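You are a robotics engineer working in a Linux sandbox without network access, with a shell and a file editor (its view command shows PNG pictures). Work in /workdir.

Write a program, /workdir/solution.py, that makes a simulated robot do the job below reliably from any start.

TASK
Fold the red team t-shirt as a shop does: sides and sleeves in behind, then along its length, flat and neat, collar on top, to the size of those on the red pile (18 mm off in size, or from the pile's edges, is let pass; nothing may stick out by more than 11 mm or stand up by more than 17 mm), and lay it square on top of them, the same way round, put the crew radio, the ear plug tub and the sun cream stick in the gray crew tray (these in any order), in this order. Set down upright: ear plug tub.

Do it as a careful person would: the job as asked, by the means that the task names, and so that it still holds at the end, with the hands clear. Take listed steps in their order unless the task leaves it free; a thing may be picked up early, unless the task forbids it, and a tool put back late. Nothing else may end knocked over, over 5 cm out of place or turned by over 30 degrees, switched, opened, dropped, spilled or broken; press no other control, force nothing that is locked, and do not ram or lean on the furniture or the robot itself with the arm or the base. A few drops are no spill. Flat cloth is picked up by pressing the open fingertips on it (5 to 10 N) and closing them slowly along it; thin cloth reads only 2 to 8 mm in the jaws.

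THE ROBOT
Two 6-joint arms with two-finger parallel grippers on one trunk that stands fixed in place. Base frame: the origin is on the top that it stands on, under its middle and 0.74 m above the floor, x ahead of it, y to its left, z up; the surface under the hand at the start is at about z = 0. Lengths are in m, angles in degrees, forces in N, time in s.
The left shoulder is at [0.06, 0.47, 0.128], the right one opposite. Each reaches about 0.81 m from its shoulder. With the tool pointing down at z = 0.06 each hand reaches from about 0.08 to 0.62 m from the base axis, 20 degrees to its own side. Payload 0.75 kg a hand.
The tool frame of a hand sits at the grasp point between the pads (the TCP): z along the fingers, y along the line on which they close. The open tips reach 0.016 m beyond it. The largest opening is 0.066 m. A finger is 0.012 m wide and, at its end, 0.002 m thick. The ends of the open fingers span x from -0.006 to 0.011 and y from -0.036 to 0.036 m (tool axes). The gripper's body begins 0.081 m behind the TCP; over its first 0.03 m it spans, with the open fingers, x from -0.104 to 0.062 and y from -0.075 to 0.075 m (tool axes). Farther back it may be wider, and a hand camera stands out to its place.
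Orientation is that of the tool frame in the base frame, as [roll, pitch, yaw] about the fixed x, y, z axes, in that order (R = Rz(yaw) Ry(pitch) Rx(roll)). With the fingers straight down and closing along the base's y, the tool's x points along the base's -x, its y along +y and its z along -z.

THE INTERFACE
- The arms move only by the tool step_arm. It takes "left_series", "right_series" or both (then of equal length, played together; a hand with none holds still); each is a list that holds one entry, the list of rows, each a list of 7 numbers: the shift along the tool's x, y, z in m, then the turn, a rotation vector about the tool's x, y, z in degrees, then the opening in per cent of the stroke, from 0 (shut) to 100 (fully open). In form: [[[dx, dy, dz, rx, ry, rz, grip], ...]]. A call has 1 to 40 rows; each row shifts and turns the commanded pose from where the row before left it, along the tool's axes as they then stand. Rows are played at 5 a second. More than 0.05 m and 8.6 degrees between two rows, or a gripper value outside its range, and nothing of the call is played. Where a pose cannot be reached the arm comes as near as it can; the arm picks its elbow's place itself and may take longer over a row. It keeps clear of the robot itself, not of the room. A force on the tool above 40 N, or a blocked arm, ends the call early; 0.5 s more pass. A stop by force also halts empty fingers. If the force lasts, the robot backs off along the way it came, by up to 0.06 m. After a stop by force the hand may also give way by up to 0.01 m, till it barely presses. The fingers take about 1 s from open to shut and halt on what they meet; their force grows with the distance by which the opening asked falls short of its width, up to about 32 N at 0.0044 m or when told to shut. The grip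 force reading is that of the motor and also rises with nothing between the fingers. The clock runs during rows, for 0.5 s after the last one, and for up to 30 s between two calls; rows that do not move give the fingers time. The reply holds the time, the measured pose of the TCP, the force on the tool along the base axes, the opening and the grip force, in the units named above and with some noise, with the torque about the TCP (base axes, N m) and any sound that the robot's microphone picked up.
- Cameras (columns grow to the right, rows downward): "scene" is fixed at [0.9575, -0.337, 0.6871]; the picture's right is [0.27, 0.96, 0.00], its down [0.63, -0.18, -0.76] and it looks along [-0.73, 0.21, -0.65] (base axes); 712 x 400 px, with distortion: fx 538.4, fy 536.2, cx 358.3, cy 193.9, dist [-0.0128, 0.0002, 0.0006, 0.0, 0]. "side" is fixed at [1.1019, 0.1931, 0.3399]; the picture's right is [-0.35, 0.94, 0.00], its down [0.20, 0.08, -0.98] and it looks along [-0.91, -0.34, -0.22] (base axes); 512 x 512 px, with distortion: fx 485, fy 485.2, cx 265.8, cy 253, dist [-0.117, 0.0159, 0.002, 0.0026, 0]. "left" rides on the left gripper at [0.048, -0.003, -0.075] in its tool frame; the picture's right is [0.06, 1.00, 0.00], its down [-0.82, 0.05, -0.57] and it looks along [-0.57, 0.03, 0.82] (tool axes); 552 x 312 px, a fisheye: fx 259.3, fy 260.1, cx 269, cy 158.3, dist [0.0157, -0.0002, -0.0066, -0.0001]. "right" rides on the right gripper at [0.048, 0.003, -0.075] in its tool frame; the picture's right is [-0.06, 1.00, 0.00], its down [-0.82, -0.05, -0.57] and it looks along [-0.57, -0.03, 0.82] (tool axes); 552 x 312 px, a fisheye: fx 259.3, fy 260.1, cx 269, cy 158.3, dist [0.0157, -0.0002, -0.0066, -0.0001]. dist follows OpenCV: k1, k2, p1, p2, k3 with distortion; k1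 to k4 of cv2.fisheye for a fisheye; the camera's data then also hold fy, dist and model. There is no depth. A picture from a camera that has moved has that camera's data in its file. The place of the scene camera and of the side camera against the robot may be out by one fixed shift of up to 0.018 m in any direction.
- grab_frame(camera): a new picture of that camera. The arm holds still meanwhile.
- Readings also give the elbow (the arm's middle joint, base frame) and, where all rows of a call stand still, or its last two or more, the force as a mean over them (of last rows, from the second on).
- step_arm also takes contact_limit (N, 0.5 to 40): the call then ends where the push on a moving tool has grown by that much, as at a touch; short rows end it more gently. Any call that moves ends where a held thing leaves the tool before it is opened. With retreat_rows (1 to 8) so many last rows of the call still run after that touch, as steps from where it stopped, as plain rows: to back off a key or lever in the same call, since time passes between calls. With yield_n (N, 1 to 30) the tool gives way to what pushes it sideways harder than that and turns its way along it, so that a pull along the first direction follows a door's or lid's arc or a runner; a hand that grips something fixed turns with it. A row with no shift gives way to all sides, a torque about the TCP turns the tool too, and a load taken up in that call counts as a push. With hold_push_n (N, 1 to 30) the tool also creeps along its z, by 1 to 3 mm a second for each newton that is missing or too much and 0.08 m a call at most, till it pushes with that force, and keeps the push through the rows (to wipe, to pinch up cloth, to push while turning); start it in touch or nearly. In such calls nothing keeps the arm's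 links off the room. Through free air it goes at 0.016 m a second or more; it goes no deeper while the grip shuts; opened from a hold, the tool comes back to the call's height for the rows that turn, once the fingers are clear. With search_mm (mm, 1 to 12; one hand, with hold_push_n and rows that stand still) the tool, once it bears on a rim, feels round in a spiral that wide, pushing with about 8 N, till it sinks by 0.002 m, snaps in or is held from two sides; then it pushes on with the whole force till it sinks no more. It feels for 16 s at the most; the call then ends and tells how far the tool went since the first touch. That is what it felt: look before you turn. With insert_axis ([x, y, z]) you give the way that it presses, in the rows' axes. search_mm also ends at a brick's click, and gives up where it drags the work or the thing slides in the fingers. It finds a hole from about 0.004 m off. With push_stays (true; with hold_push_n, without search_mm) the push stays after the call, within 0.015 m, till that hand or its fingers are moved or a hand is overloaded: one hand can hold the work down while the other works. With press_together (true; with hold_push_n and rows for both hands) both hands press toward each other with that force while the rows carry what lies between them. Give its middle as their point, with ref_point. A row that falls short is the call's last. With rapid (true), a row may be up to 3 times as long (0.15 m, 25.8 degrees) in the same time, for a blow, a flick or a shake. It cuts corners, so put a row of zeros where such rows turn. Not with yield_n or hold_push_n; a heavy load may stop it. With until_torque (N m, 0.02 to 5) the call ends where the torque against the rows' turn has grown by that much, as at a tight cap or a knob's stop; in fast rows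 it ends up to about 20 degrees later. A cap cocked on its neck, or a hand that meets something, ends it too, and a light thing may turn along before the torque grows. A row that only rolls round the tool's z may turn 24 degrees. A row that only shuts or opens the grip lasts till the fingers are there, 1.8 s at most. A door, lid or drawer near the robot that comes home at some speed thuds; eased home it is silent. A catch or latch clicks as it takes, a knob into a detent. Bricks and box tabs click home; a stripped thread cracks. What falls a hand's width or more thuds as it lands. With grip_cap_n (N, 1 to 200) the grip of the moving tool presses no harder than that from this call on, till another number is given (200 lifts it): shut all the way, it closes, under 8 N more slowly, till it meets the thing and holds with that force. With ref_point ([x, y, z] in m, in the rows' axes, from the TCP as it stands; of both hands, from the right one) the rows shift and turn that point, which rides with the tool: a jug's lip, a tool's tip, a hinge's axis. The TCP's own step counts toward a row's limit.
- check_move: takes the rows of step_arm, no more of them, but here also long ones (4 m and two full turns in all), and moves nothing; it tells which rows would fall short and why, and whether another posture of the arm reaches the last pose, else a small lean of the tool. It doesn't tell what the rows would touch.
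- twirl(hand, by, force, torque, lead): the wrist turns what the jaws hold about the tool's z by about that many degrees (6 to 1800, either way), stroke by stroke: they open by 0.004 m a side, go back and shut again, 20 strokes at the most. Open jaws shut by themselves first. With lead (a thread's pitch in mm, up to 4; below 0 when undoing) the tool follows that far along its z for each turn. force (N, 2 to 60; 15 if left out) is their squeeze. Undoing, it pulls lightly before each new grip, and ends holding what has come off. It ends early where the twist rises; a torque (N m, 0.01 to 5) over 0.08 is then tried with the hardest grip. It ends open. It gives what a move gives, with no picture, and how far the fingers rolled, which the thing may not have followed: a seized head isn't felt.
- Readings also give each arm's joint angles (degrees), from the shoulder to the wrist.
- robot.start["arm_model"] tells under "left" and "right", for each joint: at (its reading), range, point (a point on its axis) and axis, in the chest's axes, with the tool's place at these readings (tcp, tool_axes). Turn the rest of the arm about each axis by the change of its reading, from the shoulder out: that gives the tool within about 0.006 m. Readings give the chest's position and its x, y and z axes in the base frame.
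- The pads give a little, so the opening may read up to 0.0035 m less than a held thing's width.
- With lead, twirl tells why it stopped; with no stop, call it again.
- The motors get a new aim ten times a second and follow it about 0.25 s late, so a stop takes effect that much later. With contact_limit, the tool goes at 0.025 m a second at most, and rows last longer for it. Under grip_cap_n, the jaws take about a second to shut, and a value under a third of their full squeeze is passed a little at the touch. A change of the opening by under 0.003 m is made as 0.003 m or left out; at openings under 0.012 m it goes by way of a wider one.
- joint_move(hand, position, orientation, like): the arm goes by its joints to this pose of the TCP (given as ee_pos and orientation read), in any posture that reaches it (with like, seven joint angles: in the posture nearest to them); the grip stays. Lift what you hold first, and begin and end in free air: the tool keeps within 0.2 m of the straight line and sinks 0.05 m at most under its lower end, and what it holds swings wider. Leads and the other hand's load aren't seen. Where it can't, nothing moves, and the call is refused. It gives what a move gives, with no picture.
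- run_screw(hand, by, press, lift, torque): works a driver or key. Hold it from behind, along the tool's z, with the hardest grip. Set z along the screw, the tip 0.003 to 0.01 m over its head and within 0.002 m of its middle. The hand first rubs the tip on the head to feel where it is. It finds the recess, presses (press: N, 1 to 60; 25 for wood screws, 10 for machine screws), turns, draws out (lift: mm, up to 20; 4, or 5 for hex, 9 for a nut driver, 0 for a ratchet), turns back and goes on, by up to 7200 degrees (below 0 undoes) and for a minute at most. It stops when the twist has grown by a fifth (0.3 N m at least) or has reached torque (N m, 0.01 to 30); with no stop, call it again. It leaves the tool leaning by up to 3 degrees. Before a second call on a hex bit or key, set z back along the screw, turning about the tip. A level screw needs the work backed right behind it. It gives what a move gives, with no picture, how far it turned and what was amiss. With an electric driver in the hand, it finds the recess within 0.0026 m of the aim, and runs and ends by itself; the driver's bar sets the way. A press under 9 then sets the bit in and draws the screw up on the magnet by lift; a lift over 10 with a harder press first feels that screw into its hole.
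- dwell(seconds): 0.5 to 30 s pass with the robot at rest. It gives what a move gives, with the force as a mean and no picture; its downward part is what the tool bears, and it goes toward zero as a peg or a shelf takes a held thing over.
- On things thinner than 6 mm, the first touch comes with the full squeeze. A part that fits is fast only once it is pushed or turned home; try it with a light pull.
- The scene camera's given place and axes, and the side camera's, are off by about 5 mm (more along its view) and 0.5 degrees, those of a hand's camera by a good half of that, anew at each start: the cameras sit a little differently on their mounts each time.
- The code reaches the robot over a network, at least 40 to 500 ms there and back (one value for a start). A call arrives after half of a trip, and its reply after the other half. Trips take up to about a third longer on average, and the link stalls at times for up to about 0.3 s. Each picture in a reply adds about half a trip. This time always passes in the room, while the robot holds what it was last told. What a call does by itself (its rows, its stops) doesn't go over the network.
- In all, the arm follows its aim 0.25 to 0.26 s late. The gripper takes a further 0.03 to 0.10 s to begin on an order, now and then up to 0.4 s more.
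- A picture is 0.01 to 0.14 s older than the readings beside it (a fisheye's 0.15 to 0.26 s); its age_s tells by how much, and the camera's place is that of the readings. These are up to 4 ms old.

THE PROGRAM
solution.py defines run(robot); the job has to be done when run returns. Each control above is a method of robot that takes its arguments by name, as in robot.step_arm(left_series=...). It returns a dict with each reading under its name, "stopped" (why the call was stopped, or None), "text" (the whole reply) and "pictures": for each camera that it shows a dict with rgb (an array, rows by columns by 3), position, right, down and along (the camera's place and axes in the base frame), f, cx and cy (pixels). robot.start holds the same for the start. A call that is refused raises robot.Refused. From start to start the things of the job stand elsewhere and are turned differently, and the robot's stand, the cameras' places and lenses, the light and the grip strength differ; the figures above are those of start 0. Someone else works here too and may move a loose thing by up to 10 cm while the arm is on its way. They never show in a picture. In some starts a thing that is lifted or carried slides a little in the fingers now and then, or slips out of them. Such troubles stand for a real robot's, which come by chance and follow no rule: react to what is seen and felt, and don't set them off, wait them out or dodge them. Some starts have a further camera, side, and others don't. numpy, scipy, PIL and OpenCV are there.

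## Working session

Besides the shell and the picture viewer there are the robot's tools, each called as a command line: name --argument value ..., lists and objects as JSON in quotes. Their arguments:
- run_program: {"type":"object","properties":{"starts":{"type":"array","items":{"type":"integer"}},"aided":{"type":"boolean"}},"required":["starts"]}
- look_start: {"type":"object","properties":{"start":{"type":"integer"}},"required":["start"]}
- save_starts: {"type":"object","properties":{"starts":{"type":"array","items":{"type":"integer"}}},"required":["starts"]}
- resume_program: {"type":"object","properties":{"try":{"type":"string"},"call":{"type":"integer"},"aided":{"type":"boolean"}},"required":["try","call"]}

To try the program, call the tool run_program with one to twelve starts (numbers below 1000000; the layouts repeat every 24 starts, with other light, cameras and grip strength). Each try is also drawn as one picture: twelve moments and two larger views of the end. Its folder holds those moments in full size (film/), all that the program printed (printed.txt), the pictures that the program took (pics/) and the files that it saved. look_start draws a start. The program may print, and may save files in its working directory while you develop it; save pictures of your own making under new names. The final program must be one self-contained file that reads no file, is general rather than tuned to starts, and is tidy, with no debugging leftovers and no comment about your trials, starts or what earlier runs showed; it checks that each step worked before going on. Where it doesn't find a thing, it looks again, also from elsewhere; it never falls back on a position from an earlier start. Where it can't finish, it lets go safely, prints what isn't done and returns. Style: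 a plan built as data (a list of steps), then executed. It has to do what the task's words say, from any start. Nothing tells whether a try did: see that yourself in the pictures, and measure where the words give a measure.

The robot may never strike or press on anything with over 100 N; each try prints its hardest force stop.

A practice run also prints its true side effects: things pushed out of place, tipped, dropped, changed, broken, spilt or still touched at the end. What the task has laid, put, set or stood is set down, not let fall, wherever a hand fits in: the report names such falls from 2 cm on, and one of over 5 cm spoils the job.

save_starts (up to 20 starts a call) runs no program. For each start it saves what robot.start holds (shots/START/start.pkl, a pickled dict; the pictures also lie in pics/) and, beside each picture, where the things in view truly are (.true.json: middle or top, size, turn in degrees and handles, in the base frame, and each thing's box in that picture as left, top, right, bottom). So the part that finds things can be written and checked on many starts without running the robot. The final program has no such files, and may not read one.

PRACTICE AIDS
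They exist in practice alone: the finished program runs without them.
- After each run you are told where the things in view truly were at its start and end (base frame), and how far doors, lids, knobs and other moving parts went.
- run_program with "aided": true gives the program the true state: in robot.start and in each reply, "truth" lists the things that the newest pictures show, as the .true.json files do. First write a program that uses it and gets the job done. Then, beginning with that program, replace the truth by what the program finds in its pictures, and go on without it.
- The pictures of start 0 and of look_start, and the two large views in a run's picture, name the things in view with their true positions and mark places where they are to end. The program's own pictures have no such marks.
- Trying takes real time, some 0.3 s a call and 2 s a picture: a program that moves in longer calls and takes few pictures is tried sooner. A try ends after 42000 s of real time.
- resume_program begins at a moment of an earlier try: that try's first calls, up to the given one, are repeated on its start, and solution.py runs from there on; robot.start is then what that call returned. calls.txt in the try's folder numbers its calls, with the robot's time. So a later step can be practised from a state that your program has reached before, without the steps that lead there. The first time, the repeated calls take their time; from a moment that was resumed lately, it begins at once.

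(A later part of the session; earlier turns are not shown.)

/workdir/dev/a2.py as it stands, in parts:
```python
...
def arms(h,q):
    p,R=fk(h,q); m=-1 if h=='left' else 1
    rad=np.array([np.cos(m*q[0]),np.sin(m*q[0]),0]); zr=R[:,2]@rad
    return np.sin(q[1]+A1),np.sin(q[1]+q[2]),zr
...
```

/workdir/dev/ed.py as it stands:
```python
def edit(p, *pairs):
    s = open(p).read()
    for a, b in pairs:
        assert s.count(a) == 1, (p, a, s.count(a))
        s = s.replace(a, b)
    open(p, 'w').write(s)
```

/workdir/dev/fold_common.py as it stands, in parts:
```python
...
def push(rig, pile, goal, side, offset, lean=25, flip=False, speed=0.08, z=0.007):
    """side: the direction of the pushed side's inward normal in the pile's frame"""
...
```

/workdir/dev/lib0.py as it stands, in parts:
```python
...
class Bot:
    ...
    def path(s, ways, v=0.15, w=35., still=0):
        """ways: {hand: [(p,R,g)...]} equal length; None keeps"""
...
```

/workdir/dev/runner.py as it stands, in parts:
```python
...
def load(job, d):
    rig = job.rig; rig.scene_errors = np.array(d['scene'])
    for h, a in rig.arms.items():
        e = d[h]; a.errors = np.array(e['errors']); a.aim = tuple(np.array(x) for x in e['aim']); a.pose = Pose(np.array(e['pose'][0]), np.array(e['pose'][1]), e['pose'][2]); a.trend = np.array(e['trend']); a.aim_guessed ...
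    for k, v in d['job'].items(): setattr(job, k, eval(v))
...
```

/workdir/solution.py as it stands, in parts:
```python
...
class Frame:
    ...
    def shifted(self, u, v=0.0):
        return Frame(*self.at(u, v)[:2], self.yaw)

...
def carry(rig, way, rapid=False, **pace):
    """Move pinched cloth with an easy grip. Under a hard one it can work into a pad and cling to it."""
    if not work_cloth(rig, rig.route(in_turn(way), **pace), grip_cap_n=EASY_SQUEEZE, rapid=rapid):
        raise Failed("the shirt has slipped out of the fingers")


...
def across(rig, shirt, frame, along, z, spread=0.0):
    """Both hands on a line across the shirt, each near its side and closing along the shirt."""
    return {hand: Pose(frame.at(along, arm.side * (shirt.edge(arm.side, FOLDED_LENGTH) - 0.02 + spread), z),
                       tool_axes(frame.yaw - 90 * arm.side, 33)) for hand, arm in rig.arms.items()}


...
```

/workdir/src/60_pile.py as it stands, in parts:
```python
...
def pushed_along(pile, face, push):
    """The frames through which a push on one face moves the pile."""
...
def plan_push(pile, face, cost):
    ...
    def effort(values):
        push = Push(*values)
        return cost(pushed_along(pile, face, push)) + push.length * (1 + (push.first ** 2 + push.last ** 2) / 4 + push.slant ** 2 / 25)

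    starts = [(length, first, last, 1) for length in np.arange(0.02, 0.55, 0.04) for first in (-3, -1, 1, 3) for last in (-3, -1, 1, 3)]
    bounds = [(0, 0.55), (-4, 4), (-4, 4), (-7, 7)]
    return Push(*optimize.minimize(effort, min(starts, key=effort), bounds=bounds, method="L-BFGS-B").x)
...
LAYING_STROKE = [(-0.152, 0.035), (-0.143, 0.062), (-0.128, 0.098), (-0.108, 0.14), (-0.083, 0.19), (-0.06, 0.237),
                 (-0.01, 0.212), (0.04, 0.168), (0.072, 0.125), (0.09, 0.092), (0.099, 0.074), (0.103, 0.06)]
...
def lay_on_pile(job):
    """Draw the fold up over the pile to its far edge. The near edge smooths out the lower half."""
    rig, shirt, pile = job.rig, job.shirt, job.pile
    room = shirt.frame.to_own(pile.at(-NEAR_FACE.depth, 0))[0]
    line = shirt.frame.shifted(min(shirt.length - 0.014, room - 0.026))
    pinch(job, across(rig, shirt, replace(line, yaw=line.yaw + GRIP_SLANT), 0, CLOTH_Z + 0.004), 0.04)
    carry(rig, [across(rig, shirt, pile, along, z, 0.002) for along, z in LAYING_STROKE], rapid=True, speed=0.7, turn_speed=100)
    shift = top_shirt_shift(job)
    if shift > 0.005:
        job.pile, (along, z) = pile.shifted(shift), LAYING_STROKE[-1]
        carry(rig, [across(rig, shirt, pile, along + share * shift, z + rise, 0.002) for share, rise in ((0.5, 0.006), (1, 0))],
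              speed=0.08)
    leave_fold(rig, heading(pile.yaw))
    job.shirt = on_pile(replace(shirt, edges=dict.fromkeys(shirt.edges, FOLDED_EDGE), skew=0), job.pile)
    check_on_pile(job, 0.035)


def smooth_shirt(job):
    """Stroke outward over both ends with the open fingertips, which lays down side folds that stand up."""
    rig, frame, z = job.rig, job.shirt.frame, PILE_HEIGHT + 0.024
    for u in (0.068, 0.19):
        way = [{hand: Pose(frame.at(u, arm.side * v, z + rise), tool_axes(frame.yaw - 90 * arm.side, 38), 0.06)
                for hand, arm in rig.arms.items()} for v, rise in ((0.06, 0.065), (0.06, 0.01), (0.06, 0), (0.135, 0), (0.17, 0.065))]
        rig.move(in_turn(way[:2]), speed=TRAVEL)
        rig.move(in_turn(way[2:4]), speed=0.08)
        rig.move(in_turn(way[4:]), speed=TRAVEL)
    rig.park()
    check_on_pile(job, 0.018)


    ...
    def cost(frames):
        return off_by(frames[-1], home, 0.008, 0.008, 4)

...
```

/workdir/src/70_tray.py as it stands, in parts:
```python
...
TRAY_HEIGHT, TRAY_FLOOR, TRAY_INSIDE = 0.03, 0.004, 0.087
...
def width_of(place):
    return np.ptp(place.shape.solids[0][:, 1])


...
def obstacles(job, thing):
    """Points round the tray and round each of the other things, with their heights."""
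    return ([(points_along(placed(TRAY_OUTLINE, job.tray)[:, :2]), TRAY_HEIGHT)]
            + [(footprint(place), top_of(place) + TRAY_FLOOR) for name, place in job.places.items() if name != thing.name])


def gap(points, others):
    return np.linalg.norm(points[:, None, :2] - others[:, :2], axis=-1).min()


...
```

View /workdir/view/a.png

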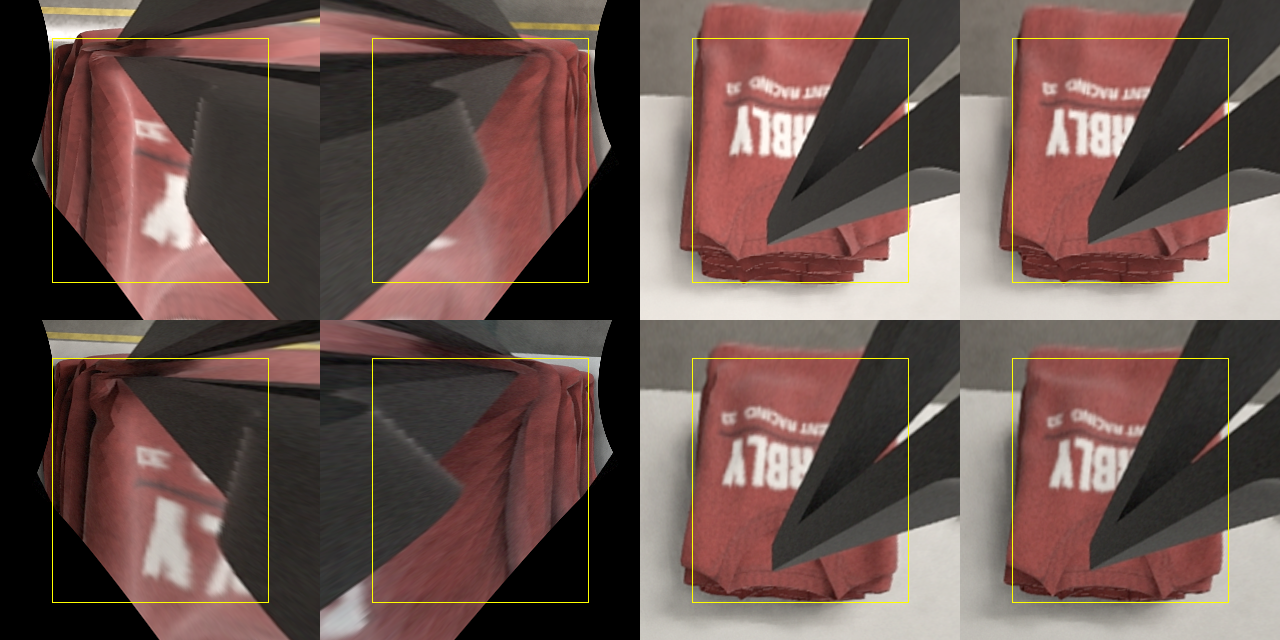

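```bash
cd /workdir; ls; f=$(grep -l "folded team" shots/*/pics/*.true.json | head -1); echo $f; python3 -c "
import json,sys
for t in json.load(open('$f')): print(json.dumps(t)[:400])"; cat src/70_tray.py
```

```text
__pycache__
dev
pics
runs
shots
solution.py
src
src_old1
src_old10
src_old11
src_old12
src_old13
src_old14
src_old15
src_old16
src_old2
src_old3
src_old4
src_old5
src_old6
src_old7
src_old8
src_old9
start0
view
shots/1/pics/000_left.true.json
"time_s"
"things"
# ---------------------------------------------------------------- the things for the tray

# A way in which a thing can rest: the corners of its coloured body and of its white cap, if it has one.
# What is not round from above has its length along u. grip_z is that of the fingertips over its foot.
Shape = namedtuple("Shape", "solids round grip_z")
# The slot is its place in the tray, whose u points away from the robot.
Thing = namedtuple("Thing", "name colour force slot shapes")
Place = namedtuple("Place", "frame shape")


def rounded_box(half_length, half_width, corner):
    return np.array([(u * (half_length - corner * a), v * (half_width - corner * b))
                     for u, v in ((1, 1), (1, -1), (-1, -1), (-1, 1)) for a, b in ((1, 0), (0, 1))[::u * v]])


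def solid(corners, low, high):
    return np.array([(*corner[:2], z) for corner in corners for z in (low, high)])


def capped_cylinder(radius, cap_radius, cap_z, height, grip_z):
    """Its shapes, upright and lying."""
    circle = np.array([heading(angle) for angle in range(0, 360, 15)])
    solids = [solid(radius * circle, 0, cap_z), solid(cap_radius * circle, cap_z, height)]
    return [Shape(solids, True, grip_z), Shape([s[:, ::-1] + [-height / 2, 0, cap_radius] for s in solids], False, 0.005)]


def block(length, width, height):
    """Its shapes, flat and on its narrow side."""
    return [Shape([solid(rounded_box(length / 2, across / 2, 0.006), 0.002, up - 0.003)], False, 0.005)
            for across, up in ((width, height), (height, width))]


STICK = Thing("sun cream stick", ORANGE, 12, (-0.045, -0.048), capped_cylinder(0.017, 0.018, 0.054, 0.07, 0.022))
TUB = Thing("ear plug tub", BLUE, 12, (0.042, -0.044), capped_cylinder(0.0205, 0.021, 0.032, 0.045, 0.012))
RADIO = Thing("crew radio", YELLOW, 25, (0, 0.032), block(0.09, 0.052, 0.03))
THINGS = (STICK, TUB, RADIO)
TRAY_OUTLINE = prism(rounded_box(0.089, 0.089, 0.008), 0.026, 0.03)
TRAY_HEIGHT, TRAY_FLOOR, TRAY_INSIDE = 0.03, 0.004, 0.087
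HOVER_Z = 0.095                         # of the fingertips, clear of the tallest thing
BARE_SPOT = Frame(0.34, -0.05, 5)       # where the open shirt lay
TRAY_LOOKS = [(0.26, -0.35, 0.28, 0, -10), (0.40, -0.30, 0.26, 0, 0), (0.30, -0.15, 0.28, 0, -10),
              (0.32, -0.50, 0.28, 0, -10), (0.44, -0.48, 0.24, 80, 0), (0.16, -0.30, 0.26, 0, -10)]


def solids_at(place):
    return [np.c_[place.frame.to_table(points[:, :2]), points[:, 2]] for points in place.shape.solids]


def top_of(place):
    return max(points[:, 2].max() for points in place.shape.solids)


def width_of(place):
    return np.ptp(place.shape.solids[0][:, 1])


def same_place(place, other, distance):
    return place.shape is other.shape and np.linalg.norm(place.frame.at(0, 0) - other.frame.at(0, 0)) < distance


def silhouette(view, place):
    """How much of each pixel a thing's coloured body would cover, and how much its cap."""
    canvas = np.zeros((*2 * np.array(view.rgb.shape[:2]), 2), np.uint8)
    parts = zip(solids_at(place), ((255, 0), (0, 255)))
    for points, shade in sorted(parts, key=lambda part: -np.linalg.norm(part[0].mean(0) - view.place()[0])):
        cv2.fillConvexPoly(canvas, cv2.convexHull(np.round(32 * view.pixels(points) + 8).astype(np.int32)), shade, shift=4)
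    return np.moveaxis(cv2.resize(canvas, view.rgb.shape[1::-1], interpolation=cv2.INTER_AREA), -1, 0) / np.float32(255)


def fit_silhouette(view, patch, shape, yaw):
    """The place at which the shape covers a patch of the picture best, and how well, 1 at best.

    What the patch spans is label or cap. The fingers and other coloured things may hide a part of the shape.
    """
    hull = cv2.convexHull(np.argwhere(patch)[:, ::-1].astype(np.int32))
    spanned = cv2.fillConvexPoly(np.zeros(patch.shape, np.uint8), hull, 1) > 0
    not_body = np.where((view.hsv[..., 2] > 0.2) & (view.hsv[..., 1] < 0.45), 1, 0.15) * ~spanned

    def middle(image):
        return view.on_level(view.rays(ndimage.center_of_mass(image)[::-1]), shape.solids[0][:, 2].mean())[0]

    spot = target = middle(patch)
    for _ in range(3):
        body, _ = silhouette(view, Place(Frame(*spot, yaw), shape))
        if body.any():
            spot = spot + 0.8 * (target - middle(body))

    def place(x):
        return Place(Frame(*(spot + x[:2] / 200), yaw + (0 if shape.round else 15 * x[2])), shape)

    def misfit(x):
        body, cap = silhouette(view, place(x))
        return -body[spanned].sum() / (spanned.sum() - cap[spanned & ~patch].sum() + np.vdot(body, not_body))

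    best = optimize.minimize(misfit, np.zeros(3), method="Nelder-Mead",
                             options={"initial_simplex": np.eye(4, 3), "xatol": 0.05, "fatol": 0.003})
    return place(best.x), -best.fun


def patches_of(view, colour):
    """The small patches of a colour on the right half of the table. Those that lie close together count as one."""
    labels, count = ndimage.label(view.mask(colour))
    spots = {}
    for label in range(1, count + 1):
        points = view.on_level(view.rays(np.argwhere(labels == label)[:, ::-1]), 0.02)
        if np.ptp(points, axis=0).max() < 0.15 and np.linalg.norm(points.mean(0) - [0.3, -0.3]) < 0.45:
            spots[label] = points.mean(0)
    groups = {tuple(label for label in spots if np.linalg.norm(spots[label] - spot) < 0.05) for spot in spots.values()}
    return [patch for patch in (np.isin(labels, group) for group in groups) if patch.sum() > 50]


def spot_thing(view, thing):
    """Where and how the thing rests in this view, or None."""
    patches, fits = patches_of(view, thing.colour), []
    for shape in thing.shapes:
        yaws = [0] if shape.round else range(0, 180 * len(shape.solids), 60)
        fits += [fit_silhouette(view, patch, shape, yaw) for patch in patches for yaw in yaws]
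        if any(match > 0.8 for _, match in fits):
            break

    def merit(fit):
        """A lying thing's body looks much the same either way round; its cap is the bright end."""
        cap = silhouette(view, fit[0])[1]
        return fit[1] + 0.3 * np.vdot(cap, view.hsv[..., 2]) / (cap.sum() + 1)
    return max((fit for fit in fits if fit[1] > 0.45), key=merit, default=[None])[0]


def spot_tray(view, before):
    """The tray's frame in this view, or None. A part of it is enough if that is where it was before."""
    rough, score = match_outline([view], GRAY, TRAY_OUTLINE, range(-45, 45, 5))
    fit = fit_place([view], GRAY, TRAY_OUTLINE, rough)
    if before and fit.seen > 0.35 and off_by(fit.values, before, 0.005, 0.005, 3) < 1:
        return before
    return fit.values if score > 0.3 and fit.seen > 0.52 else None


def survey_views(rig):
    """Views from one place after another. The scene camera sees the side that is turned away from the hand."""
    for x, y, z, yaw, lean in TRAY_LOOKS:
        yield from look_from(rig, {"right": Pose(np.array([x, y, z]), tool_axes(yaw, lean), STROKE)})
    yield rig.look("scene")


def survey(job, sought):
    """Look till the tray and the sought thing have been seen, and give its place. None if it has been lost from view."""
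    before, job.tray, found = job.tray, None, {}
    for view in survey_views(job.rig):
        job.tray = job.tray or spot_tray(view, before)
        for thing in THINGS:
            place = spot_thing(view, thing)
            if place:
                job.places[thing.name] = found[thing.name] = place
        if job.tray and sought.name in found:
            break
    if not (job.tray and sought.name in job.places):
        raise Failed(f"the {sought.name if job.tray else 'tray'} is not to be seen")
    return found.get(sought.name)


def in_tray(job, place):
    return np.abs(job.tray.to_own(np.vstack(solids_at(place)))).max() < TRAY_INSIDE


def tipped(thing, place):
    return thing is TUB and not place.shape.round


def footprint(place):
    return points_along(cv2.convexHull(np.vstack(solids_at(place))[:, :2].astype(np.float32))[:, 0], 30)


def obstacles(job, thing):
    """Points round the tray and round each of the other things, with their heights."""
    return ([(points_along(placed(TRAY_OUTLINE, job.tray)[:, :2]), TRAY_HEIGHT)]
            + [(footprint(place), top_of(place) + TRAY_FLOOR) for name, place in job.places.items() if name != thing.name])


def gap(points, others):
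    return np.linalg.norm(points[:, None, :2] - others[:, :2], axis=-1).min()


def free_slot(job, thing):
    """The thing's slot in the tray, or the nearest place with room if something lies in the way."""
    outline = footprint(job.places[thing.name]._replace(frame=Frame(0, 0, 0)))
    covered, around = np.vstack([outline, outline / 2]), np.vstack([points for points, _ in obstacles(job, thing)])

    def merit(slot):
        return min(gap(job.tray.shifted(*slot).to_table(covered), around), 0.008) - np.hypot(*(slot - thing.slot)) / 50
    shifts = np.stack(np.meshgrid(*[np.arange(-0.12, 0.121, 0.006)] * 2), -1).reshape(-1, 2)
    slots = [slot for slot in thing.slot + shifts if np.abs(slot + outline).max() < TRAY_INSIDE]
    return job.tray.shifted(*max(slots, key=merit))


def hand_yaw(job, thing, place):
    """The yaw at which the open fingers have most room round the thing, and the hand reaches it well."""
    arm, frame = job.rig.arms["right"], place.frame
    if not place.shape.round:
        return (frame.yaw + 70) % 180 - 70

    def merit(yaw):
        fingers = Frame(frame.x, frame.y, yaw).to_table([(0, 0.036), (0, -0.036), (0, 0.052), (0, -0.052)])
        room = min(0.022, *(gap(fingers, points) for points, _ in obstacles(job, thing)))
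        return room - arm.lean_to_reach(frame.at(0, 0, 0.04), yaw) / 3000 - abs(yaw - 15) / 3e4
    return max(range(-60, 91, 10), key=merit)


def look_closely(job, thing):
    """Bring the open hand over the thing and see from there where it is; from other sides if a label hides its colour."""
    rig, other_sides = job.rig, [100, -60]
    yaw = hand_yaw(job, thing, job.places[thing.name])
    for _ in range(5):
        expected = job.places[thing.name]
        axes = tool_axes(yaw, rig.arms["right"].lean_to_reach(expected.frame.at(0, 0, 0.04), yaw))
        above = Pose(expected.frame.at(0, 0, HOVER_Z) - 0.035 * heading(yaw), axes, STROKE)
        rig.move({"right": [above._replace(tip=above.tip + 0.03 * UP)]}, speed=TRAVEL)
        place = spot_thing(*look_from(rig, {"right": above}), thing)
        if place:
            job.places[thing.name] = place
            if same_place(place, expected, 0.015):
                return place
        elif other_sides:
            yaw = other_sides.pop(0)
        else:
            break
    del job.places[thing.name]
    raise Failed("it is no longer where it was seen")


def check_hold(job, thing):
    if not -0.007 < job.rig.width("right") - width_of(job.places[thing.name]) < 0.005:
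        raise Failed("it is not between the fingers")


def take(job, thing, grip):
    """Go down round the thing and grip it. Unless a last look from just over it shows it in its place, look again first."""
    rig, expected = job.rig, job.places[thing.name]
    over = [grip._replace(tip=np.r_[grip.tip[:2], z]) for z in (HOVER_Z, top_of(expected) + 0.014)]
    rig.move({"right": over}, speed=0.1, rest=2)
    place = spot_thing(rig.look("right"), thing)
    if not (place and same_place(place, expected, 0.008)):
        rig.move({"right": over[:1]}, speed=0.1)
        if not same_place(look_closely(job, thing), expected, 0.005):
            raise Failed("it has been moved")
        rig.move({"right": over}, speed=0.1)
    rig.move({"right": [grip]}, speed=0.06, rest=1)
    rig.run({"right": [grip._replace(opening=0)] * 3}, grip_cap_n=thing.force)
    check_hold(job, thing)


def lift(job, thing, height):
    """Lift the gripped thing. If the hand's camera then has it elsewhere, it has slid and is put back."""
    rig, grip = job.rig, job.rig.arms["right"].pose
    before = rig.look("right")
    near = ndimage.binary_dilation(silhouette(before, job.places[thing.name])[0], iterations=12)
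    rig.move({"right": [grip._replace(tip=grip.tip + height * UP)]}, speed=0.08)
    was, now = (view.mask(thing.colour) & near for view in (before, rig.look("right")))
    check_hold(job, thing)
    if (was & now).sum() < 0.5 * (was | now).sum():
        rig.run(rig.route({"right": [grip]}, speed=0.05), grip_cap_n=thing.force / 3)
        raise Failed("it has slid in the fingers")


def move_thing(job, thing, spot, level):
    """Carry the thing just high enough to a spot, and set it down on that level."""
    rig, place = job.rig, job.places[thing.name]
    yaw, floor = hand_yaw(job, thing, place), TRAY_FLOOR if in_tray(job, place) else 0
    lean = rig.arms["right"].lean_to_reach(place.frame.at(0, 0, 0.04), yaw)

    def grip(frame, z, yaw, opening):
        ahead = 0.002 + 0.012 * np.tan(np.radians(lean))
        return Pose(frame.at(0, 0, z + place.shape.grip_z) + ahead * heading(yaw), tool_axes(yaw, lean), opening)

    way = np.linspace(place.frame.at(0, 0), spot.at(0, 0), 20)
    height = 0.016 + max([TRAY_HEIGHT] + [top for points, top in obstacles(job, thing) if gap(way, points) < width_of(place) / 2 + 0.014])
    take(job, thing, grip(place.frame, floor, yaw, STROKE))
    lift(job, thing, height - floor)
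    yaw = hand_yaw(job, thing, place._replace(frame=spot))
    rig.move({"right": [grip(spot, height, yaw, 0)]}, speed=0.12, rest=1)
    check_hold(job, thing)
    rig.move({"right": [grip(spot, level - 0.002, yaw, 0)]}, speed=0.05, rest=2)
    job.places[thing.name] = place._replace(frame=spot)


def stand_up(job, thing):
    """Grip the lying thing aslant from the side of its cap, and turn it on its foot."""
    rig, place = job.rig, job.places[thing.name]
    yaw = hand_yaw(job, thing, place)
    first, last = (-40, 50) if heading(yaw) @ heading(place.frame.yaw) > 0 else (50, -40)

    def grip(lean, z, opening):
        axes = tool_axes(yaw, lean)
        return Pose(place.frame.at(0, 0, z) + TIP * axes[:, 2], axes, opening)

    take(job, thing, grip(first, top_of(place) / 2, STROKE))
    rig.move({"right": [grip(first, 0.045, 0), grip(last, 0.045, 0)]}, speed=0.08, rest=1)
    check_hold(job, thing)
    rig.move({"right": [grip(last, np.ptp(np.vstack(place.shape.solids)[:, 0]) / 2 - 0.001, 0)]}, speed=0.04, rest=2)


def raise_hand(rig, hand):
    """Open the fingers just enough and go straight up."""
    arm = rig.arms[hand]
    rig.move({hand: [Pose(None, None, max(arm.pose.opening, min(rig.width(hand) + 0.018, STROKE)))]}, rest=2)
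    rig.move({hand: [Pose(np.array([*arm.pose.tip[:2], max(arm.pose.tip[2], 0.12)]))]}, speed=0.12)


def put_in_tray(job, thing):
    """Do what the thing still needs, till it is seen in the tray. A tipped tub is first stood up on the bare table."""
    rig = job.rig

    def done(place):
        return place and in_tray(job, place) and not tipped(thing, place)

    for _ in range(9):
        if done(survey(job, thing)):
            return
        try:
            place = look_closely(job, thing)
            if done(place):
                return raise_hand(rig, "right")
            if not tipped(thing, place):
                move_thing(job, thing, free_slot(job, thing), TRAY_FLOOR)
            elif off_by(replace(place.frame, yaw=hand_yaw(job, thing, place)), BARE_SPOT, 0.04, 0.04, 22) < 1:
                stand_up(job, thing)
            else:
                move_thing(job, thing, BARE_SPOT, 0)
            raise_hand(rig, "right")
        except Failed as trouble:
            print(f"{thing.name}: {trouble}; trying again")
            raise_hand(rig, "right")
            rig.jump("right", rig.arms["right"].rest_pose)
    raise Failed(f"the {thing.name} does not get to rest in the tray as it should")


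def check_tray(job):
    for thing in THINGS:
        put_in_tray(job, thing)
```

```bash
cd /workdir && python3 - <<'E'
import json,glob
from collections import Counter
C=Counter()
for f in glob.glob('shots/*/pics/*.true.json'):
    for t in json.load(open(f))['things']: C[t['name']]+=1
print(C)
for t in json.load(open('shots/1/pics/000_left.true.json'))['things']: print(json.dumps(t)[:330])
import pickle
N=Counter()
for c in pickle.load(open('runs/142_start563/return.pkl','rb')):
    for t in c['truth'] or []: N[t['name']]+=1
print(N)
E
```

```text
Counter({'gray crew tray': 188, 'folded team t-shirt': 136, 'red team t-shirt': 96, 'crew radio': 96, 'ear plug tub': 96, 'sun cream stick': 96})
{"name": "red team t-shirt", "centre": [0.321, 0.05, 0.002], "corners": [[0.581, 0.232, 0.003], [0.194, 0.324, 0.003], [0.194, -0.224, 0.003], [0.581, -0.132, 0.002]], "top_z": 0.007, "own_corners": [[0.581, -0.132, 0.002], [0.581, 0.232, 0.003], [0.194, 0.324, 0.003], [0.194, -0.224, 0.003]], "lies_open": 1.0, "neck": [0.097, 0
{"name": "crew radio", "centre": [0.417, -0.208, 0.015], "size": [0.052, 0.12, 0.03], "yaw": 77.0, "tilt": 0, "foot_top_z": [0.0, 0.03], "box": [-25, 56, 8, 122]}
{"name": "gray crew tray", "top": [0.335, -0.35, 0.004], "size": [0.174, 0.174], "yaw": 90.0}
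{"name": "ear plug tub", "centre": [0.501, -0.335, 0.023], "size": [0.042, 0.042, 0.045], "yaw": 73.0, "tilt": 0, "foot_top_z": [0.0, 0.045], "box": [-26, 115, -12, 138]}
{"name": "sun cream stick", "centre": [0.539, -0.415, 0.035], "size": [0.036, 0.036, 0.07], "yaw": 76.0, "tilt": 0, "foot_top_z": [0.0, 0.07], "box": [-27, 134, -19, 147]}
{"name": "folded team t-shirt", "centre": [0.359, 0.49, 0.031], "size": [0.215, 0.244, 0.021], "yaw": 91.0, "tilt": 0, "foot_top_z": [0.021, 0.041], "box": [190, -78, 403, 105]}
{"name": "folded team t-shirt", "centre": [0.362, 0.486, 0.01], "size": [0.215, 0.244, 0.021], "yaw": 89.0, "tilt": 0, "foot_top_z": [-0.002, 0.022], "box": [204, 14, 345, 100]}
{"name": "gray crew tray", "centre": [0.335, -0.35, 0.015], "size": [0.18, 0.18, 0.03], "yaw": 90.0, "tilt": 0, "foot_top_z": [0.0, 0.03], "box": [-23, 79, -16, 100]}
Counter({'gray crew tray': 12, 'folded team t-shirt': 12, 'red team t-shirt': 6, 'crew radio': 6, 'ear plug tub': 6, 'sun cream stick': 6})
```

```bash
cd /workdir && for d in runs/137* runs/142*; do echo "${d: -3} $(grep -E 'SLABS (fetch)' $d/log.txt | grep -oE 'low \[[^]]*\]') | $(grep -E 'SLABS held' $d/log.txt | grep -oE 'shift [0-9.]+|low \[[^]]*\]' | tr '\n' ' ')| $(grep -E 'SLABS smooth' $d/log.txt | sed 's/.*smooth//; s/hemz \[[^]]*\]//')"; done
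```

```text
133 low [-3, 0] | shift 1.5 low [-3, 0] |  hem [-118, -110]  low [-3, 0] mid [10, 1] neck [-106, 17] top 72 home 
176 low [0, 4] | shift 1.0 low [0, 4] |  hem [-106, -115]  low [0, 4] mid [12, 0] neck [-104, 22] top 68 home 
190 low [-5, -1] | shift 1.0 low [-5, -1] |  hem [-126, -125]  low [-5, -1] mid [0, -5] neck [-114, -2] top 72 home 
517 low [1, 0] | shift 3.0 low [1, 0] |  hem [-121, -105]  low [1, 0] mid [11, 4] neck [-104, 26] top 71 home 
525 low [0, 3] | shift 13.5 low [-13, 1] |  hem [-104, -115]  low [-13, 1] mid [15, 5] neck [-97, 10] top 73 home 
527 low [0, 2] | shift 1.0 low [-1, 2] |  hem [-110, -110]  low [-1, 2] mid [9, -4] neck [-106, -10] top 71 home 
528 low [1, 3] | shift 1.0 low [1, 3] |  hem [-116, -116]  low [1, 3] mid [9, -4] neck [-103, -9] top 73 home 
529 low [-5, -3] | shift 15.5 low [-20, -1] |  hem [-113, -113]  low [-20, -1] mid [8, 1] neck [-106, -3] top 72 home 
536 low [0, 1] | shift 4.0 low [-5, 1] |  hem [-123, -124]  low [-5, 1] mid [0, 0] neck [-115, -2] top 69 home 
541 low [1, -2] | shift 4.0 low [1, -2] |  hem [-125, -126]  low [1, -2] mid [9, 1] neck [-95, 21] top 74 home 
542 low [2, 2] | shift 11.0 low [-10, -5] |  hem [-119, -117]  low [-10, -5] mid [10, -5] neck [-101, -27] top 68 home 
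547 low [2, 6] | shift 0.5 low [2, 6] |  hem [-100, -115]  low [2, 6] mid [17, 6] neck [-97, 25] top 72 home 
541 low [5, 1] | shift 3.0 low [5, 1] |  hem [-114, -115]  low [5, 1] mid [10, 0] neck [-106, 2] top 69 home 
547 low [0, 2] | shift 2.0 low [0, 2] |  hem [-119, -113]  low [0, 2] mid [12, 4] neck [-101, 30] top 68 home 
555 low [-1, 2] | shift 0.0 low [-1, 2] |  hem [-114, -113]  low [-1, 2] mid [9, 4] neck [-106, 23] top 70 home 
558 low [-3, -1] | shift 10.5 low [-14, 0] |  hem [-115, -118]  low [-14, 0] mid [8, 3] neck [-107, 5] top 70 home 
559 low [-1, 4] | shift 1.0 low [-1, 4] |  hem [-119, -117]  low [-1, 4] mid [11, 3] neck [-101, 11] top 71 home 
563 low [-3, 0] | shift 0.5 low [-3, 0] |  hem [-111, -105]  low [-3, 0] mid [14, 3] neck [-100, 13] top 75 home 
```

```bash
cd /workdir && cat src/30_vision.py src/40_calibrate.py
```

```text
# ---------------------------------------------------------------- pictures

Colour = namedtuple("Colour", "hue hue_spread saturation value dark_channel contrast")
RED = Colour(-3, 13, (0.36, 1), (0.15, 2), 1, 1.25)
ORANGE = Colour(18, 7, (0.5, 1), (0.25, 2), 2, 1.7)
YELLOW = Colour(49, 10, (0.45, 1), (0.3, 2), 2, 1.3)
BLUE = Colour(225, 25, (0.33, 1), (0.16, 2), 0, 1.7)
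GRAY = Colour(222, 45, (0.04, 0.25), (0.22, 0.8), 1, 1.15)


class View:
    """A picture with its camera, whose place is corrected by what is known of the errors."""

    def __init__(self, rig, camera, picture):
        self.rig, self.camera, self.picture = rig, camera, picture
        rgb = cv2.GaussianBlur(picture["rgb"].astype(np.float32), (0, 0), 0.8)
        self.rgb = rgb / np.median(rgb[rgb.min(-1) >= np.percentile(rgb.min(-1), 85)], 0)   # the table is white
        self.hsv = cv2.cvtColor(self.rgb, cv2.COLOR_RGB2HSV)
        self.given = (np.asarray(picture["position"], float),
                      np.column_stack([picture["right"], picture["down"], picture["along"]]))
        if camera in HANDS:
            arm = rig.arms[camera]
            tcp, axes = arm.read(rig.reply)
            self.joints = arm.inverse(tcp, axes)
            self.given = axes.T @ (self.given[0] - tcp), axes.T @ self.given[1]
        self.focal = np.array([picture["f"], picture.get("fy", picture["f"])])
        self.centre = np.array([picture["cx"], picture["cy"]])
        self.lens = np.asarray(picture.get("dist", np.zeros(5)), float)
        self.fisheye = picture.get("model") == "fisheye"

    def place(self, errors=None):
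        """The camera's true position and axes."""
        position, axes = self.given
        if self.camera not in HANDS:
            errors = self.rig.scene_errors if errors is None else errors
            return position + errors[:3], axes @ turn(errors[3:])
        arm = self.rig.arms[self.camera]
        errors = arm.errors if errors is None else errors
        tcp, tool = arm.true_tcp(self.joints, errors)
        return tcp + tool @ (position + errors[9:12]), tool @ turn(errors[12:15]) @ axes

    def rays(self, pixels):
        """Unit rays through pixels, in the camera's axes."""
        flat = (np.asarray(pixels, float).reshape(-1, 2) - self.centre) / self.focal
        if not len(flat):
            return np.zeros((0, 3))
        if not self.fisheye:
            flat = cv2.undistortPoints(flat[:, None], np.eye(3), self.lens)[:, 0]
            return unit(np.c_[flat, np.ones(len(flat))])
        angle = radius = np.linalg.norm(flat, axis=1)
        for _ in range(6):
            angle = radius / np.polyval([*self.lens[3::-1], 1], angle ** 2)
        return np.c_[unit(flat) * np.sin(angle)[:, None], np.cos(angle)]

    def pixels(self, points):
        """Pixels of points in the base frame; far outside the picture for those behind the camera."""
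        position, axes = self.place()
        own = (np.asarray(points, float) - position) @ axes
        angle = np.arctan2(np.linalg.norm(own[..., :2], axis=-1), own[..., 2])[..., None]
        if self.fisheye:
            flat = unit(own[..., :2]) * angle * np.polyval([*self.lens[3::-1], 1], angle ** 2)
        else:
            k1, k2, p1, p2, k3 = self.lens
            a, b = np.moveaxis(own[..., :2] / np.maximum(own[..., 2:], 1e-3), -1, 0)
            r2 = a * a + b * b
            gain = np.polyval([k3, k2, k1, 1], r2)
            flat = np.stack([a * gain + 2 * p1 * a * b + p2 * (r2 + 2 * a * a),
                             b * gain + 2 * p2 * a * b + p1 * (r2 + 2 * b * b)], -1)
        return np.where(angle < (1.3 if self.fisheye else 0.85), flat * self.focal + self.centre, -1e4)

    def on_level(self, rays, z, errors=None):
        """Where rays meet the level z."""
        position, axes = self.place(errors)
        rays = rays @ axes.T
        return position[:2] + rays[:, :2] * ((z - position[2]) / np.minimum(rays[:, 2], -0.02))[:, None]

    def sample(self, image, points):
        """Values of an image of this view at points of the base frame; 0 outside it."""
        pixels = self.pixels(points).astype(np.float32)
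        return cv2.remap(image.astype(np.float32), pixels[..., 0], pixels[..., 1], cv2.INTER_LINEAR)

    def pale(self):
        return (self.hsv[..., 1] < 0.2) & (self.hsv[..., 2] > 0.45)

    def mask(self, colour):
        """Where the picture has this colour, with what the colour encloses."""
        hue, saturation, value = np.moveaxis(self.hsv, -1, 0)
        inside = np.abs((hue - colour.hue + 180) % 360 - 180) < colour.hue_spread
        for level, (low, high) in ((saturation, colour.saturation), (value, colour.value)):
            inside &= (low <= level) & (level <= high)
        return ndimage.binary_fill_holes(ndimage.binary_opening(inside))

    def edge(self, colour):
        """Pixels, to a fraction, where a colour ends against something paler, and their outward ways."""
        mask = self.mask(colour)
        contours = cv2.findContours(mask.astype(np.uint8), cv2.RETR_EXTERNAL, cv2.CHAIN_APPROX_NONE)[0]
        pixels = np.vstack([np.zeros((0, 2), int)] + [c[:, 0] for c in contours if len(c) > 30])
        slope = np.gradient(cv2.GaussianBlur(mask.astype(np.float32), (0, 0), 2.0))
        outward = -unit(np.stack(slope[::-1], -1)[pixels[:, 1], pixels[:, 0]])
        steps = np.arange(-5, 6.01, 0.25)
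        across = pixels[:, None] + steps[:, None] * outward[:, None]
        light = ndimage.map_coordinates(self.rgb[..., colour.dark_channel], [across[..., 1], across[..., 0]], order=1)
        inside, outside = light[:, :8], light[:, -10:]
        clear = ((outside.mean(1) > np.maximum(0.33, colour.contrast * inside.mean(1))) & (inside.min(1) > 0)
                 & (outside.min(1) > 0.8 * outside.mean(1)))
        rise = np.gradient(light, axis=1)
        rise = np.maximum(rise - 0.5 * rise.max(1, keepdims=True), 0)
        return (pixels + outward * ((rise * steps).sum(1) / (rise.sum(1) + 1e-9))[:, None])[clear], outward[clear]


def look_from(rig, poses):
    """Bring the hands to these poses and take a picture with each."""
    rig.move({hand: [pose] for hand, pose in poses.items()}, speed=TRAVEL, rest=2)
    return [rig.look(hand) for hand in poses]


# ---------------------------------------------------------------- outlines
# An outline has one row for each corner, clockwise as seen from above:
# its place, and the lowest and highest level at which the thing is that wide.

Fit = namedtuple("Fit", "values misfit seen")


def prism(corners, low, high):
    return np.c_[corners, np.broadcast_to([low, high], (len(corners), 2))]


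def placed(outline, frame):
    return np.c_[frame.to_table(outline[:, :2]), outline[:, 2:]]


def match_outline(views, colour, outline, yaws, taken=()):
    """The rough place of a large thing and how well it matches there, 1 at best.

    It is not sought inside the outlines that other things have taken.
    """
    step, corner, half = 0.005, np.array([-0.5, -1.2]), 110
    x, y = np.meshgrid(corner[0] + step * np.arange(360), corner[1] + step * np.arange(480), indexing="ij")
    grid = np.stack([x, y, np.full_like(x, outline[:, 3].mean())], -1)
    evidence = np.clip(sum(view.sample(np.where(view.mask(colour), 1, -1 * view.pale()), grid) for view in views), -1, 1)

    def filled(image, cells, value):
        return cv2.fillPoly(image, [np.round(cells[:, ::-1]).astype(np.int32)], value)

    for other in taken:
        filled(evidence, (other[:, :2] - corner) / step, -1)
    matches = []
    for yaw in yaws:
        inside = filled(np.zeros((2 * half, 2 * half), np.float32), placed(outline, Frame(0, 0, yaw))[:, :2] / step + half, 1)
        template = 2 * inside - cv2.dilate(inside, np.ones((9, 9), np.uint8))
        scores = cv2.matchTemplate(evidence, template, cv2.TM_CCORR) / np.abs(template).sum()
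        cell = np.array(np.unravel_index(scores.argmax(), scores.shape))
        matches.append((Frame(*(corner + step * (cell + half)), yaw), scores.max()))
    return max(matches, key=lambda match: match[1])


def fit_outline(views, colour, outline_for, start, spread):
    """Fit the values of outline_for to where the colour ends in the views.

    Also gives the median misfit in mm and the share of the outline that is seen where it should be.
    """
    level, edges = outline_for(start)[:, 2:].mean(), []
    for view in views:
        pixels, outward = view.edge(colour)
        rays = view.rays(pixels)
        points = view.on_level(rays, level)
        outward = unit(view.on_level(view.rays(pixels + outward), level) - points)
        keep = rays @ view.place()[1][2] < -0.5
        edges.append((view, rays[keep], points[keep], outward[keep]))

    def normals(outline):
        return unit(np.roll(outline, -1, 0) - outline)[:, 1::-1] * [-1, 1]

    def pairs_at(values):
        outline = outline_for(values)
        levels = np.minimum(outline, np.roll(outline, -1, 0))[:, 2:]
        sides, crossings = [], []
        for view, rays, points, outward in edges:
            distances = side_distances(points, outline[:, :2]) + (outward @ normals(outline[:, :2]).T < 0.7)
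            keep, side = distances.min(1) < 0.035, distances.argmin(1)
            sides.append(side[keep])
            crossings.append(np.stack([view.on_level(rays[keep], z) for z in levels[side[keep]].T], 1))
        return np.concatenate(sides), np.concatenate(crossings)

    def residuals_for(values):
        side, crossings = pairs_at(values)

        def residuals(values):
            corners = outline_for(values)[:, :2]
            return 1000 * ((crossings - corners[side, None]) * normals(corners)[side, None]).sum(-1).min(1)
        return residuals

    values, misfit = robust_fit(residuals_for, start, spread, [20, 20, 14, 10, 7, 5, 4, 3, 2, 2, 1.5, 1.5])
    close = pairs_at(values)[1][np.abs(misfit) < 4].reshape(-1, 2)
    if len(close) < 20:
        return Fit(values, np.inf, 0.0)
    gaps = np.linalg.norm(points_along(outline_for(values)[:, :2])[:, None] - close, axis=-1).min(1)
    return Fit(values, np.median(np.abs(misfit)), np.mean(gaps < 0.006))


def fit_place(views, colour, outline, guess):
    """Fit a rigid outline. The fit's values are its frame."""
    fit = fit_outline(views, colour, lambda values: placed(outline, Frame(*values)), astuple(guess), [0.03, 0.03, 20])
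    return fit._replace(values=Frame(*fit.values))


# ---------------------------------------------------------------- the shirt as it lies

# One half of the shirt's pattern: u from the collar's tips to the hem, v across.
HALF_PATTERN = np.array([(0.0175, 0), (0.0155, 0.0241), (0.0088, 0.0469), (0, 0.0573), (0.0125, 0.0705),
                         (0.0503, 0.1688), (0.1198, 0.2854), (0.2239, 0.2199), (0.2067, 0.182), (0.5036, 0.182)])
SHIRT_LENGTH, BODY_HALF_WIDTH = HALF_PATTERN[-1]
SLEEVE_HALF_WIDTH = HALF_PATTERN[:, 1].max()
SHOULDER_U = 0.025
CLOTH_Z = 0.003
FOLD_HEIGHT = 0.016


@dataclass
class Shirt:
    """The shirt on a level, with its frame between the collar's tips.

    edges holds for each side that is folded in (1 left, -1 right) how far its fold lies
    from the frame's axis at the shoulder, half way down and at the far end.
    """
    frame: Frame
    length: float = SHIRT_LENGTH
    edges: dict = field(default_factory=dict)
    skew: float = 0.0
    level: float = 0.0

    def stations(self):
        return np.linspace(SHOULDER_U, self.length, 3)

    def edge(self, side, u):
        return np.interp(u, self.stations(), self.edges[side])

    def own_outline(self):
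        doubled = self.length < 0.75 * SHIRT_LENGTH
        halves = []
        for side in (1, -1):
            half = prism(HALF_PATTERN, CLOTH_Z, CLOTH_Z)
            if side in self.edges:
                top = FOLD_HEIGHT * (2 if doubled else 1) - 0.006
                half = np.vstack([half[:5], prism(np.c_[self.stations(), self.edges[side]], 0.006, top)])
            half[-1, 0] = self.length + side * self.skew
            halves.append(half * [1, side, 1, 1] + [0, 0, self.level, self.level])
        return np.vstack([halves[0], halves[1][:0:-1]])

    def outline(self):
        return placed(self.own_outline(), self.frame)

    def values(self):
        return np.concatenate([astuple(self.frame), [self.length, self.skew], *self.edges.values()])

    def with_values(self, values):
        return replace(self, frame=Frame(*values[:3]), length=values[3], skew=values[4],
                       edges=dict(zip(self.edges, values[5:].reshape(-1, 3))))

    def centred(self):
        """The same shirt with its axis midway between two side folds."""
        if len(self.edges) < 2:
            return self
        line = np.polyfit(self.stations(), (self.edges[1] - self.edges[-1]) / 2, 1)
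        frame = Frame(*self.frame.at(0, line[1])[:2], self.frame.yaw + np.degrees(line[0]))
        edges = {side: edge - side * np.polyval(line, self.stations()) for side, edge in self.edges.items()}
        return replace(self, frame=frame, edges=edges, skew=self.skew + line[0] * self.edges[1][-1])


def fit_shirt(views, guess):
    """Fit the place and the folds of a shirt. The fit's values are that shirt."""
    spread = [0.02, 0.02, 4, 0.02, 0.004] + [0.008] * 3 * len(guess.edges)
    fit = fit_outline(views, RED, lambda values: guess.with_values(values).outline(), guess.values(), spread)
    return fit._replace(values=guess.with_values(fit.values).centred())


def find_shirt(job, expected):
    """Look at the shirt from both sides, and from elsewhere if need be, and note how it lies."""
    rig, views = job.rig, []
    for shift, height, yaw in ((0, 0.22, 90), (-0.08, 0.26, 50), (0.06, 0.18, 100)):
        poses = {}
        for hand, arm in rig.arms.items():
            v = 0.06 + (expected.edges[arm.side][1] if arm.side in expected.edges else BODY_HALF_WIDTH)
            poses[hand] = Pose(expected.frame.at(expected.length / 2 + shift, arm.side * v, height),
                               tool_axes(expected.frame.yaw - arm.side * yaw, 8), STROKE)
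        views += look_from(rig, poses)
        fit = fit_shirt(views, expected)
        if fit.seen < 0.6:
            yaws = expected.frame.yaw + np.arange(-20, 21, 4)
            frame, _ = match_outline(views, RED, expected.own_outline(), yaws, [placed(PILE_OUTLINE, job.pile)])
            fit = fit_shirt(views, replace(expected, frame=frame))
        if fit.seen >= 0.6:
            job.shirt = fit.values
            return job.shirt
    raise Failed("the shirt does not have the outline that it should have")


# ---------------------------------------------------------------- calibration on the open shirt

# Looks for the left hand, mirrored for the right: u, v, height, yaw, lean, roll.
SEARCH_LOOKS = [(0.20, 0.18, 0.24, -20, -10, 0), (0.34, 0.24, 0.26, -60, -5, 0), (0.20, 0.36, 0.28, 0, -10, 0)]
CALIBRATION_LOOKS = [(0.10, 0.14, 0.22, 0, -15, 0), (0.16, 0.20, 0.13, 35, 0, 0), (0.05, 0.06, 0.08, 0, 0, 0),
                     (0.16, 0.16, 0.12, -40, 0, 22), (0.26, 0.20, 0.17, -85, 0, 0), (0.36, 0.22, 0.10, -110, 10, 0),
                     (0.38, 0.16, 0.09, -20, 15, -20), (0.30, 0.14, 0.18, 10, 5, 0)]


def look_with_each_hand(rig, frame, looks):
    views = []
    for hand, arm in rig.arms.items():
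        for u, v, z, yaw, lean, roll in looks:
            axes = tool_axes(frame.yaw + yaw * arm.side, lean, roll * arm.side)
            views += look_from(rig, {hand: Pose(frame.at(u, v * arm.side, z), axes, STROKE)})
        rig.park([hand])
    return views


def calibrate(rig, views, rough):
    """Fit the open shirt's frame and the errors of both arms and the scene camera to the shirt's outline."""
    count, pattern = len(Arm.ERROR_SPREAD), Shirt(rough).own_outline()[:, :2]
    share = {"left": slice(3, 3 + count), "right": slice(3 + count, 3 + 2 * count), "scene": slice(3 + 2 * count, None)}
    edges = [(view, view.rays(view.edge(RED)[0][::4])) for view in views]

    def residuals_for(x):
        pairs = []
        for view, rays in edges:
            errors = x[share[view.camera]]
            distances = side_distances(Frame(*x[:3]).to_own(view.on_level(rays, CLOTH_Z, errors)), pattern)
            keep = (distances.min(1) < 0.04) & (rays @ view.place(errors)[1][2] < -0.35)
            pairs.append((view, rays[keep], distances.argmin(1)[keep]))

        def residuals(x):
            corners = np.c_[Frame(*x[:3]).to_table(pattern), np.full(len(pattern), CLOTH_Z)]
            out = []
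            for view, rays, side in pairs:
                position, axes = view.place(x[share[view.camera]])
                planes = unit(np.cross(corners - position, np.roll(corners, -1, 0) - position)) @ axes
                out.append((rays * planes[side]).sum(1) * view.focal[0])
            return np.concatenate(out)
        return residuals

    spread = np.r_[0.05, 0.05, 5, Arm.ERROR_SPREAD, Arm.ERROR_SPREAD, [0.012] * 3, [0.5] * 3]
    start = np.r_[astuple(rough), np.zeros(len(spread) - 3)]
    x, misfit = robust_fit(residuals_for, start, spread, [16, 16, 12, 8, 8, 6, 4, 4, 3, 2, 2, 1.5, 1, 1, 0.7, 0.7, 0.7])
    if len(misfit) < 400 or np.median(np.abs(misfit)) > 0.5:
        return None
    rig.scene_errors = x[share["scene"]]
    for arm in rig.arms.values():
        joints = arm.joints_for(arm.pose)
        arm.errors = x[share[arm.name]]
        tcp, axes = arm.true_tcp(joints)
        arm.pose = Pose(tcp + TIP * axes[:, 2], axes, arm.pose.opening)
    return Frame(*x[:3])


def find_open_shirt(job):
    rig, base = job.rig, Frame(0, 0, 0)
    for hand, arm in rig.arms.items():
        rig.jump(hand, arm.rest_pose)
    for look in SEARCH_LOOKS:
        views = [rig.look("scene")] + look_with_each_hand(rig, base, [look])
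        rough, score = match_outline(views, RED, Shirt(base).own_outline(), range(-30, 31, 3))
        frame = score > 0.5 and calibrate(rig, views + look_with_each_hand(rig, rough, CALIBRATION_LOOKS), rough)
        if frame:
            job.shirt = Shirt(frame)
            return
    raise Failed("no open shirt is to be seen")
```

```bash
cd /workdir && export OMP_NUM_THREADS=1 && python3 - <<'E'
import sys; sys.path.insert(0,'dev')
from ed import edit
edit('src/60_pile.py',
("""    if shift > 0.005:
        job.pile, (along, z) = pile.shifted(shift), LAYING_STROKE[-1]
        carry(rig, [across(rig, shirt, pile, along + share * shift, z + rise, 0.002) for share, rise in ((0.5, 0.006), (1, 0))],
              speed=0.08)
""","""    if shift > 0.007:
        # Follow the top shirt most of the way; the one under it has stayed.
        job.pile, (along, z) = pile.shifted(shift), LAYING_STROKE[-1]
        carry(rig, [across(rig, shirt, pile, along + share * (shift - 0.005), z + rise, 0.002)
                    for share, rise in ((0.5, 0.006), (1, 0))], speed=0.08)
"""),
("""        return cost(pushed_along(pile, face, push)) + push.length * (1 + (push.first ** 2 + push.last ** 2) / 4 + push.slant ** 2 / 25)

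    starts = [(length, first, last, 1) for length in np.arange(0.02, 0.55, 0.04) for first in (-3, -1, 1, 3) for last in (-3, -1, 1, 3)]
""","""        crookedness = (push.first ** 2 + push.last ** 2) / 4 + push.slant ** 2 / 25
        return cost(pushed_along(pile, face, push)) + push.length * (1 + crookedness)

    bends = (-3, -1, 1, 3)
    starts = [(length, first, last, 1) for length in np.arange(0.02, 0.55, 0.04) for first in bends for last in bends]
"""),
("""                for hand, arm in rig.arms.items()} for v, rise in (""","""                for hand, arm in rig.arms.items()}
               for v, rise in ("""))
edit('src/70_tray.py',
("""    height = 0.016 + max([TRAY_HEIGHT] + [top for points, top in obstacles(job, thing) if gap(way, points) < width_of(place) / 2 + 0.014])
""","""    in_the_way = [top for points, top in obstacles(job, thing) if gap(way, points) < width_of(place) / 2 + 0.014]
    height = 0.016 + max([TRAY_HEIGHT] + in_the_way)
"""))
E
cat src/[0-9]*.py > solution.py && python3 -c "import solution" && python3 dev/rs.py 20 | cut -c1-200; awk 'length>132' solution.py; grep -n "open(\|pickle\|json\|truth\|imwrite" solution.py; cp solution.py dev/final_144.py; rm -rf src_old17; cp -r src src_old17
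```

```text
Counter({'ok': 20}) pushes [ 6.5  8.2 12. ] err [ 5.  9. 12. 12.] yaw [2. 3. 5. 5.] near 0
```

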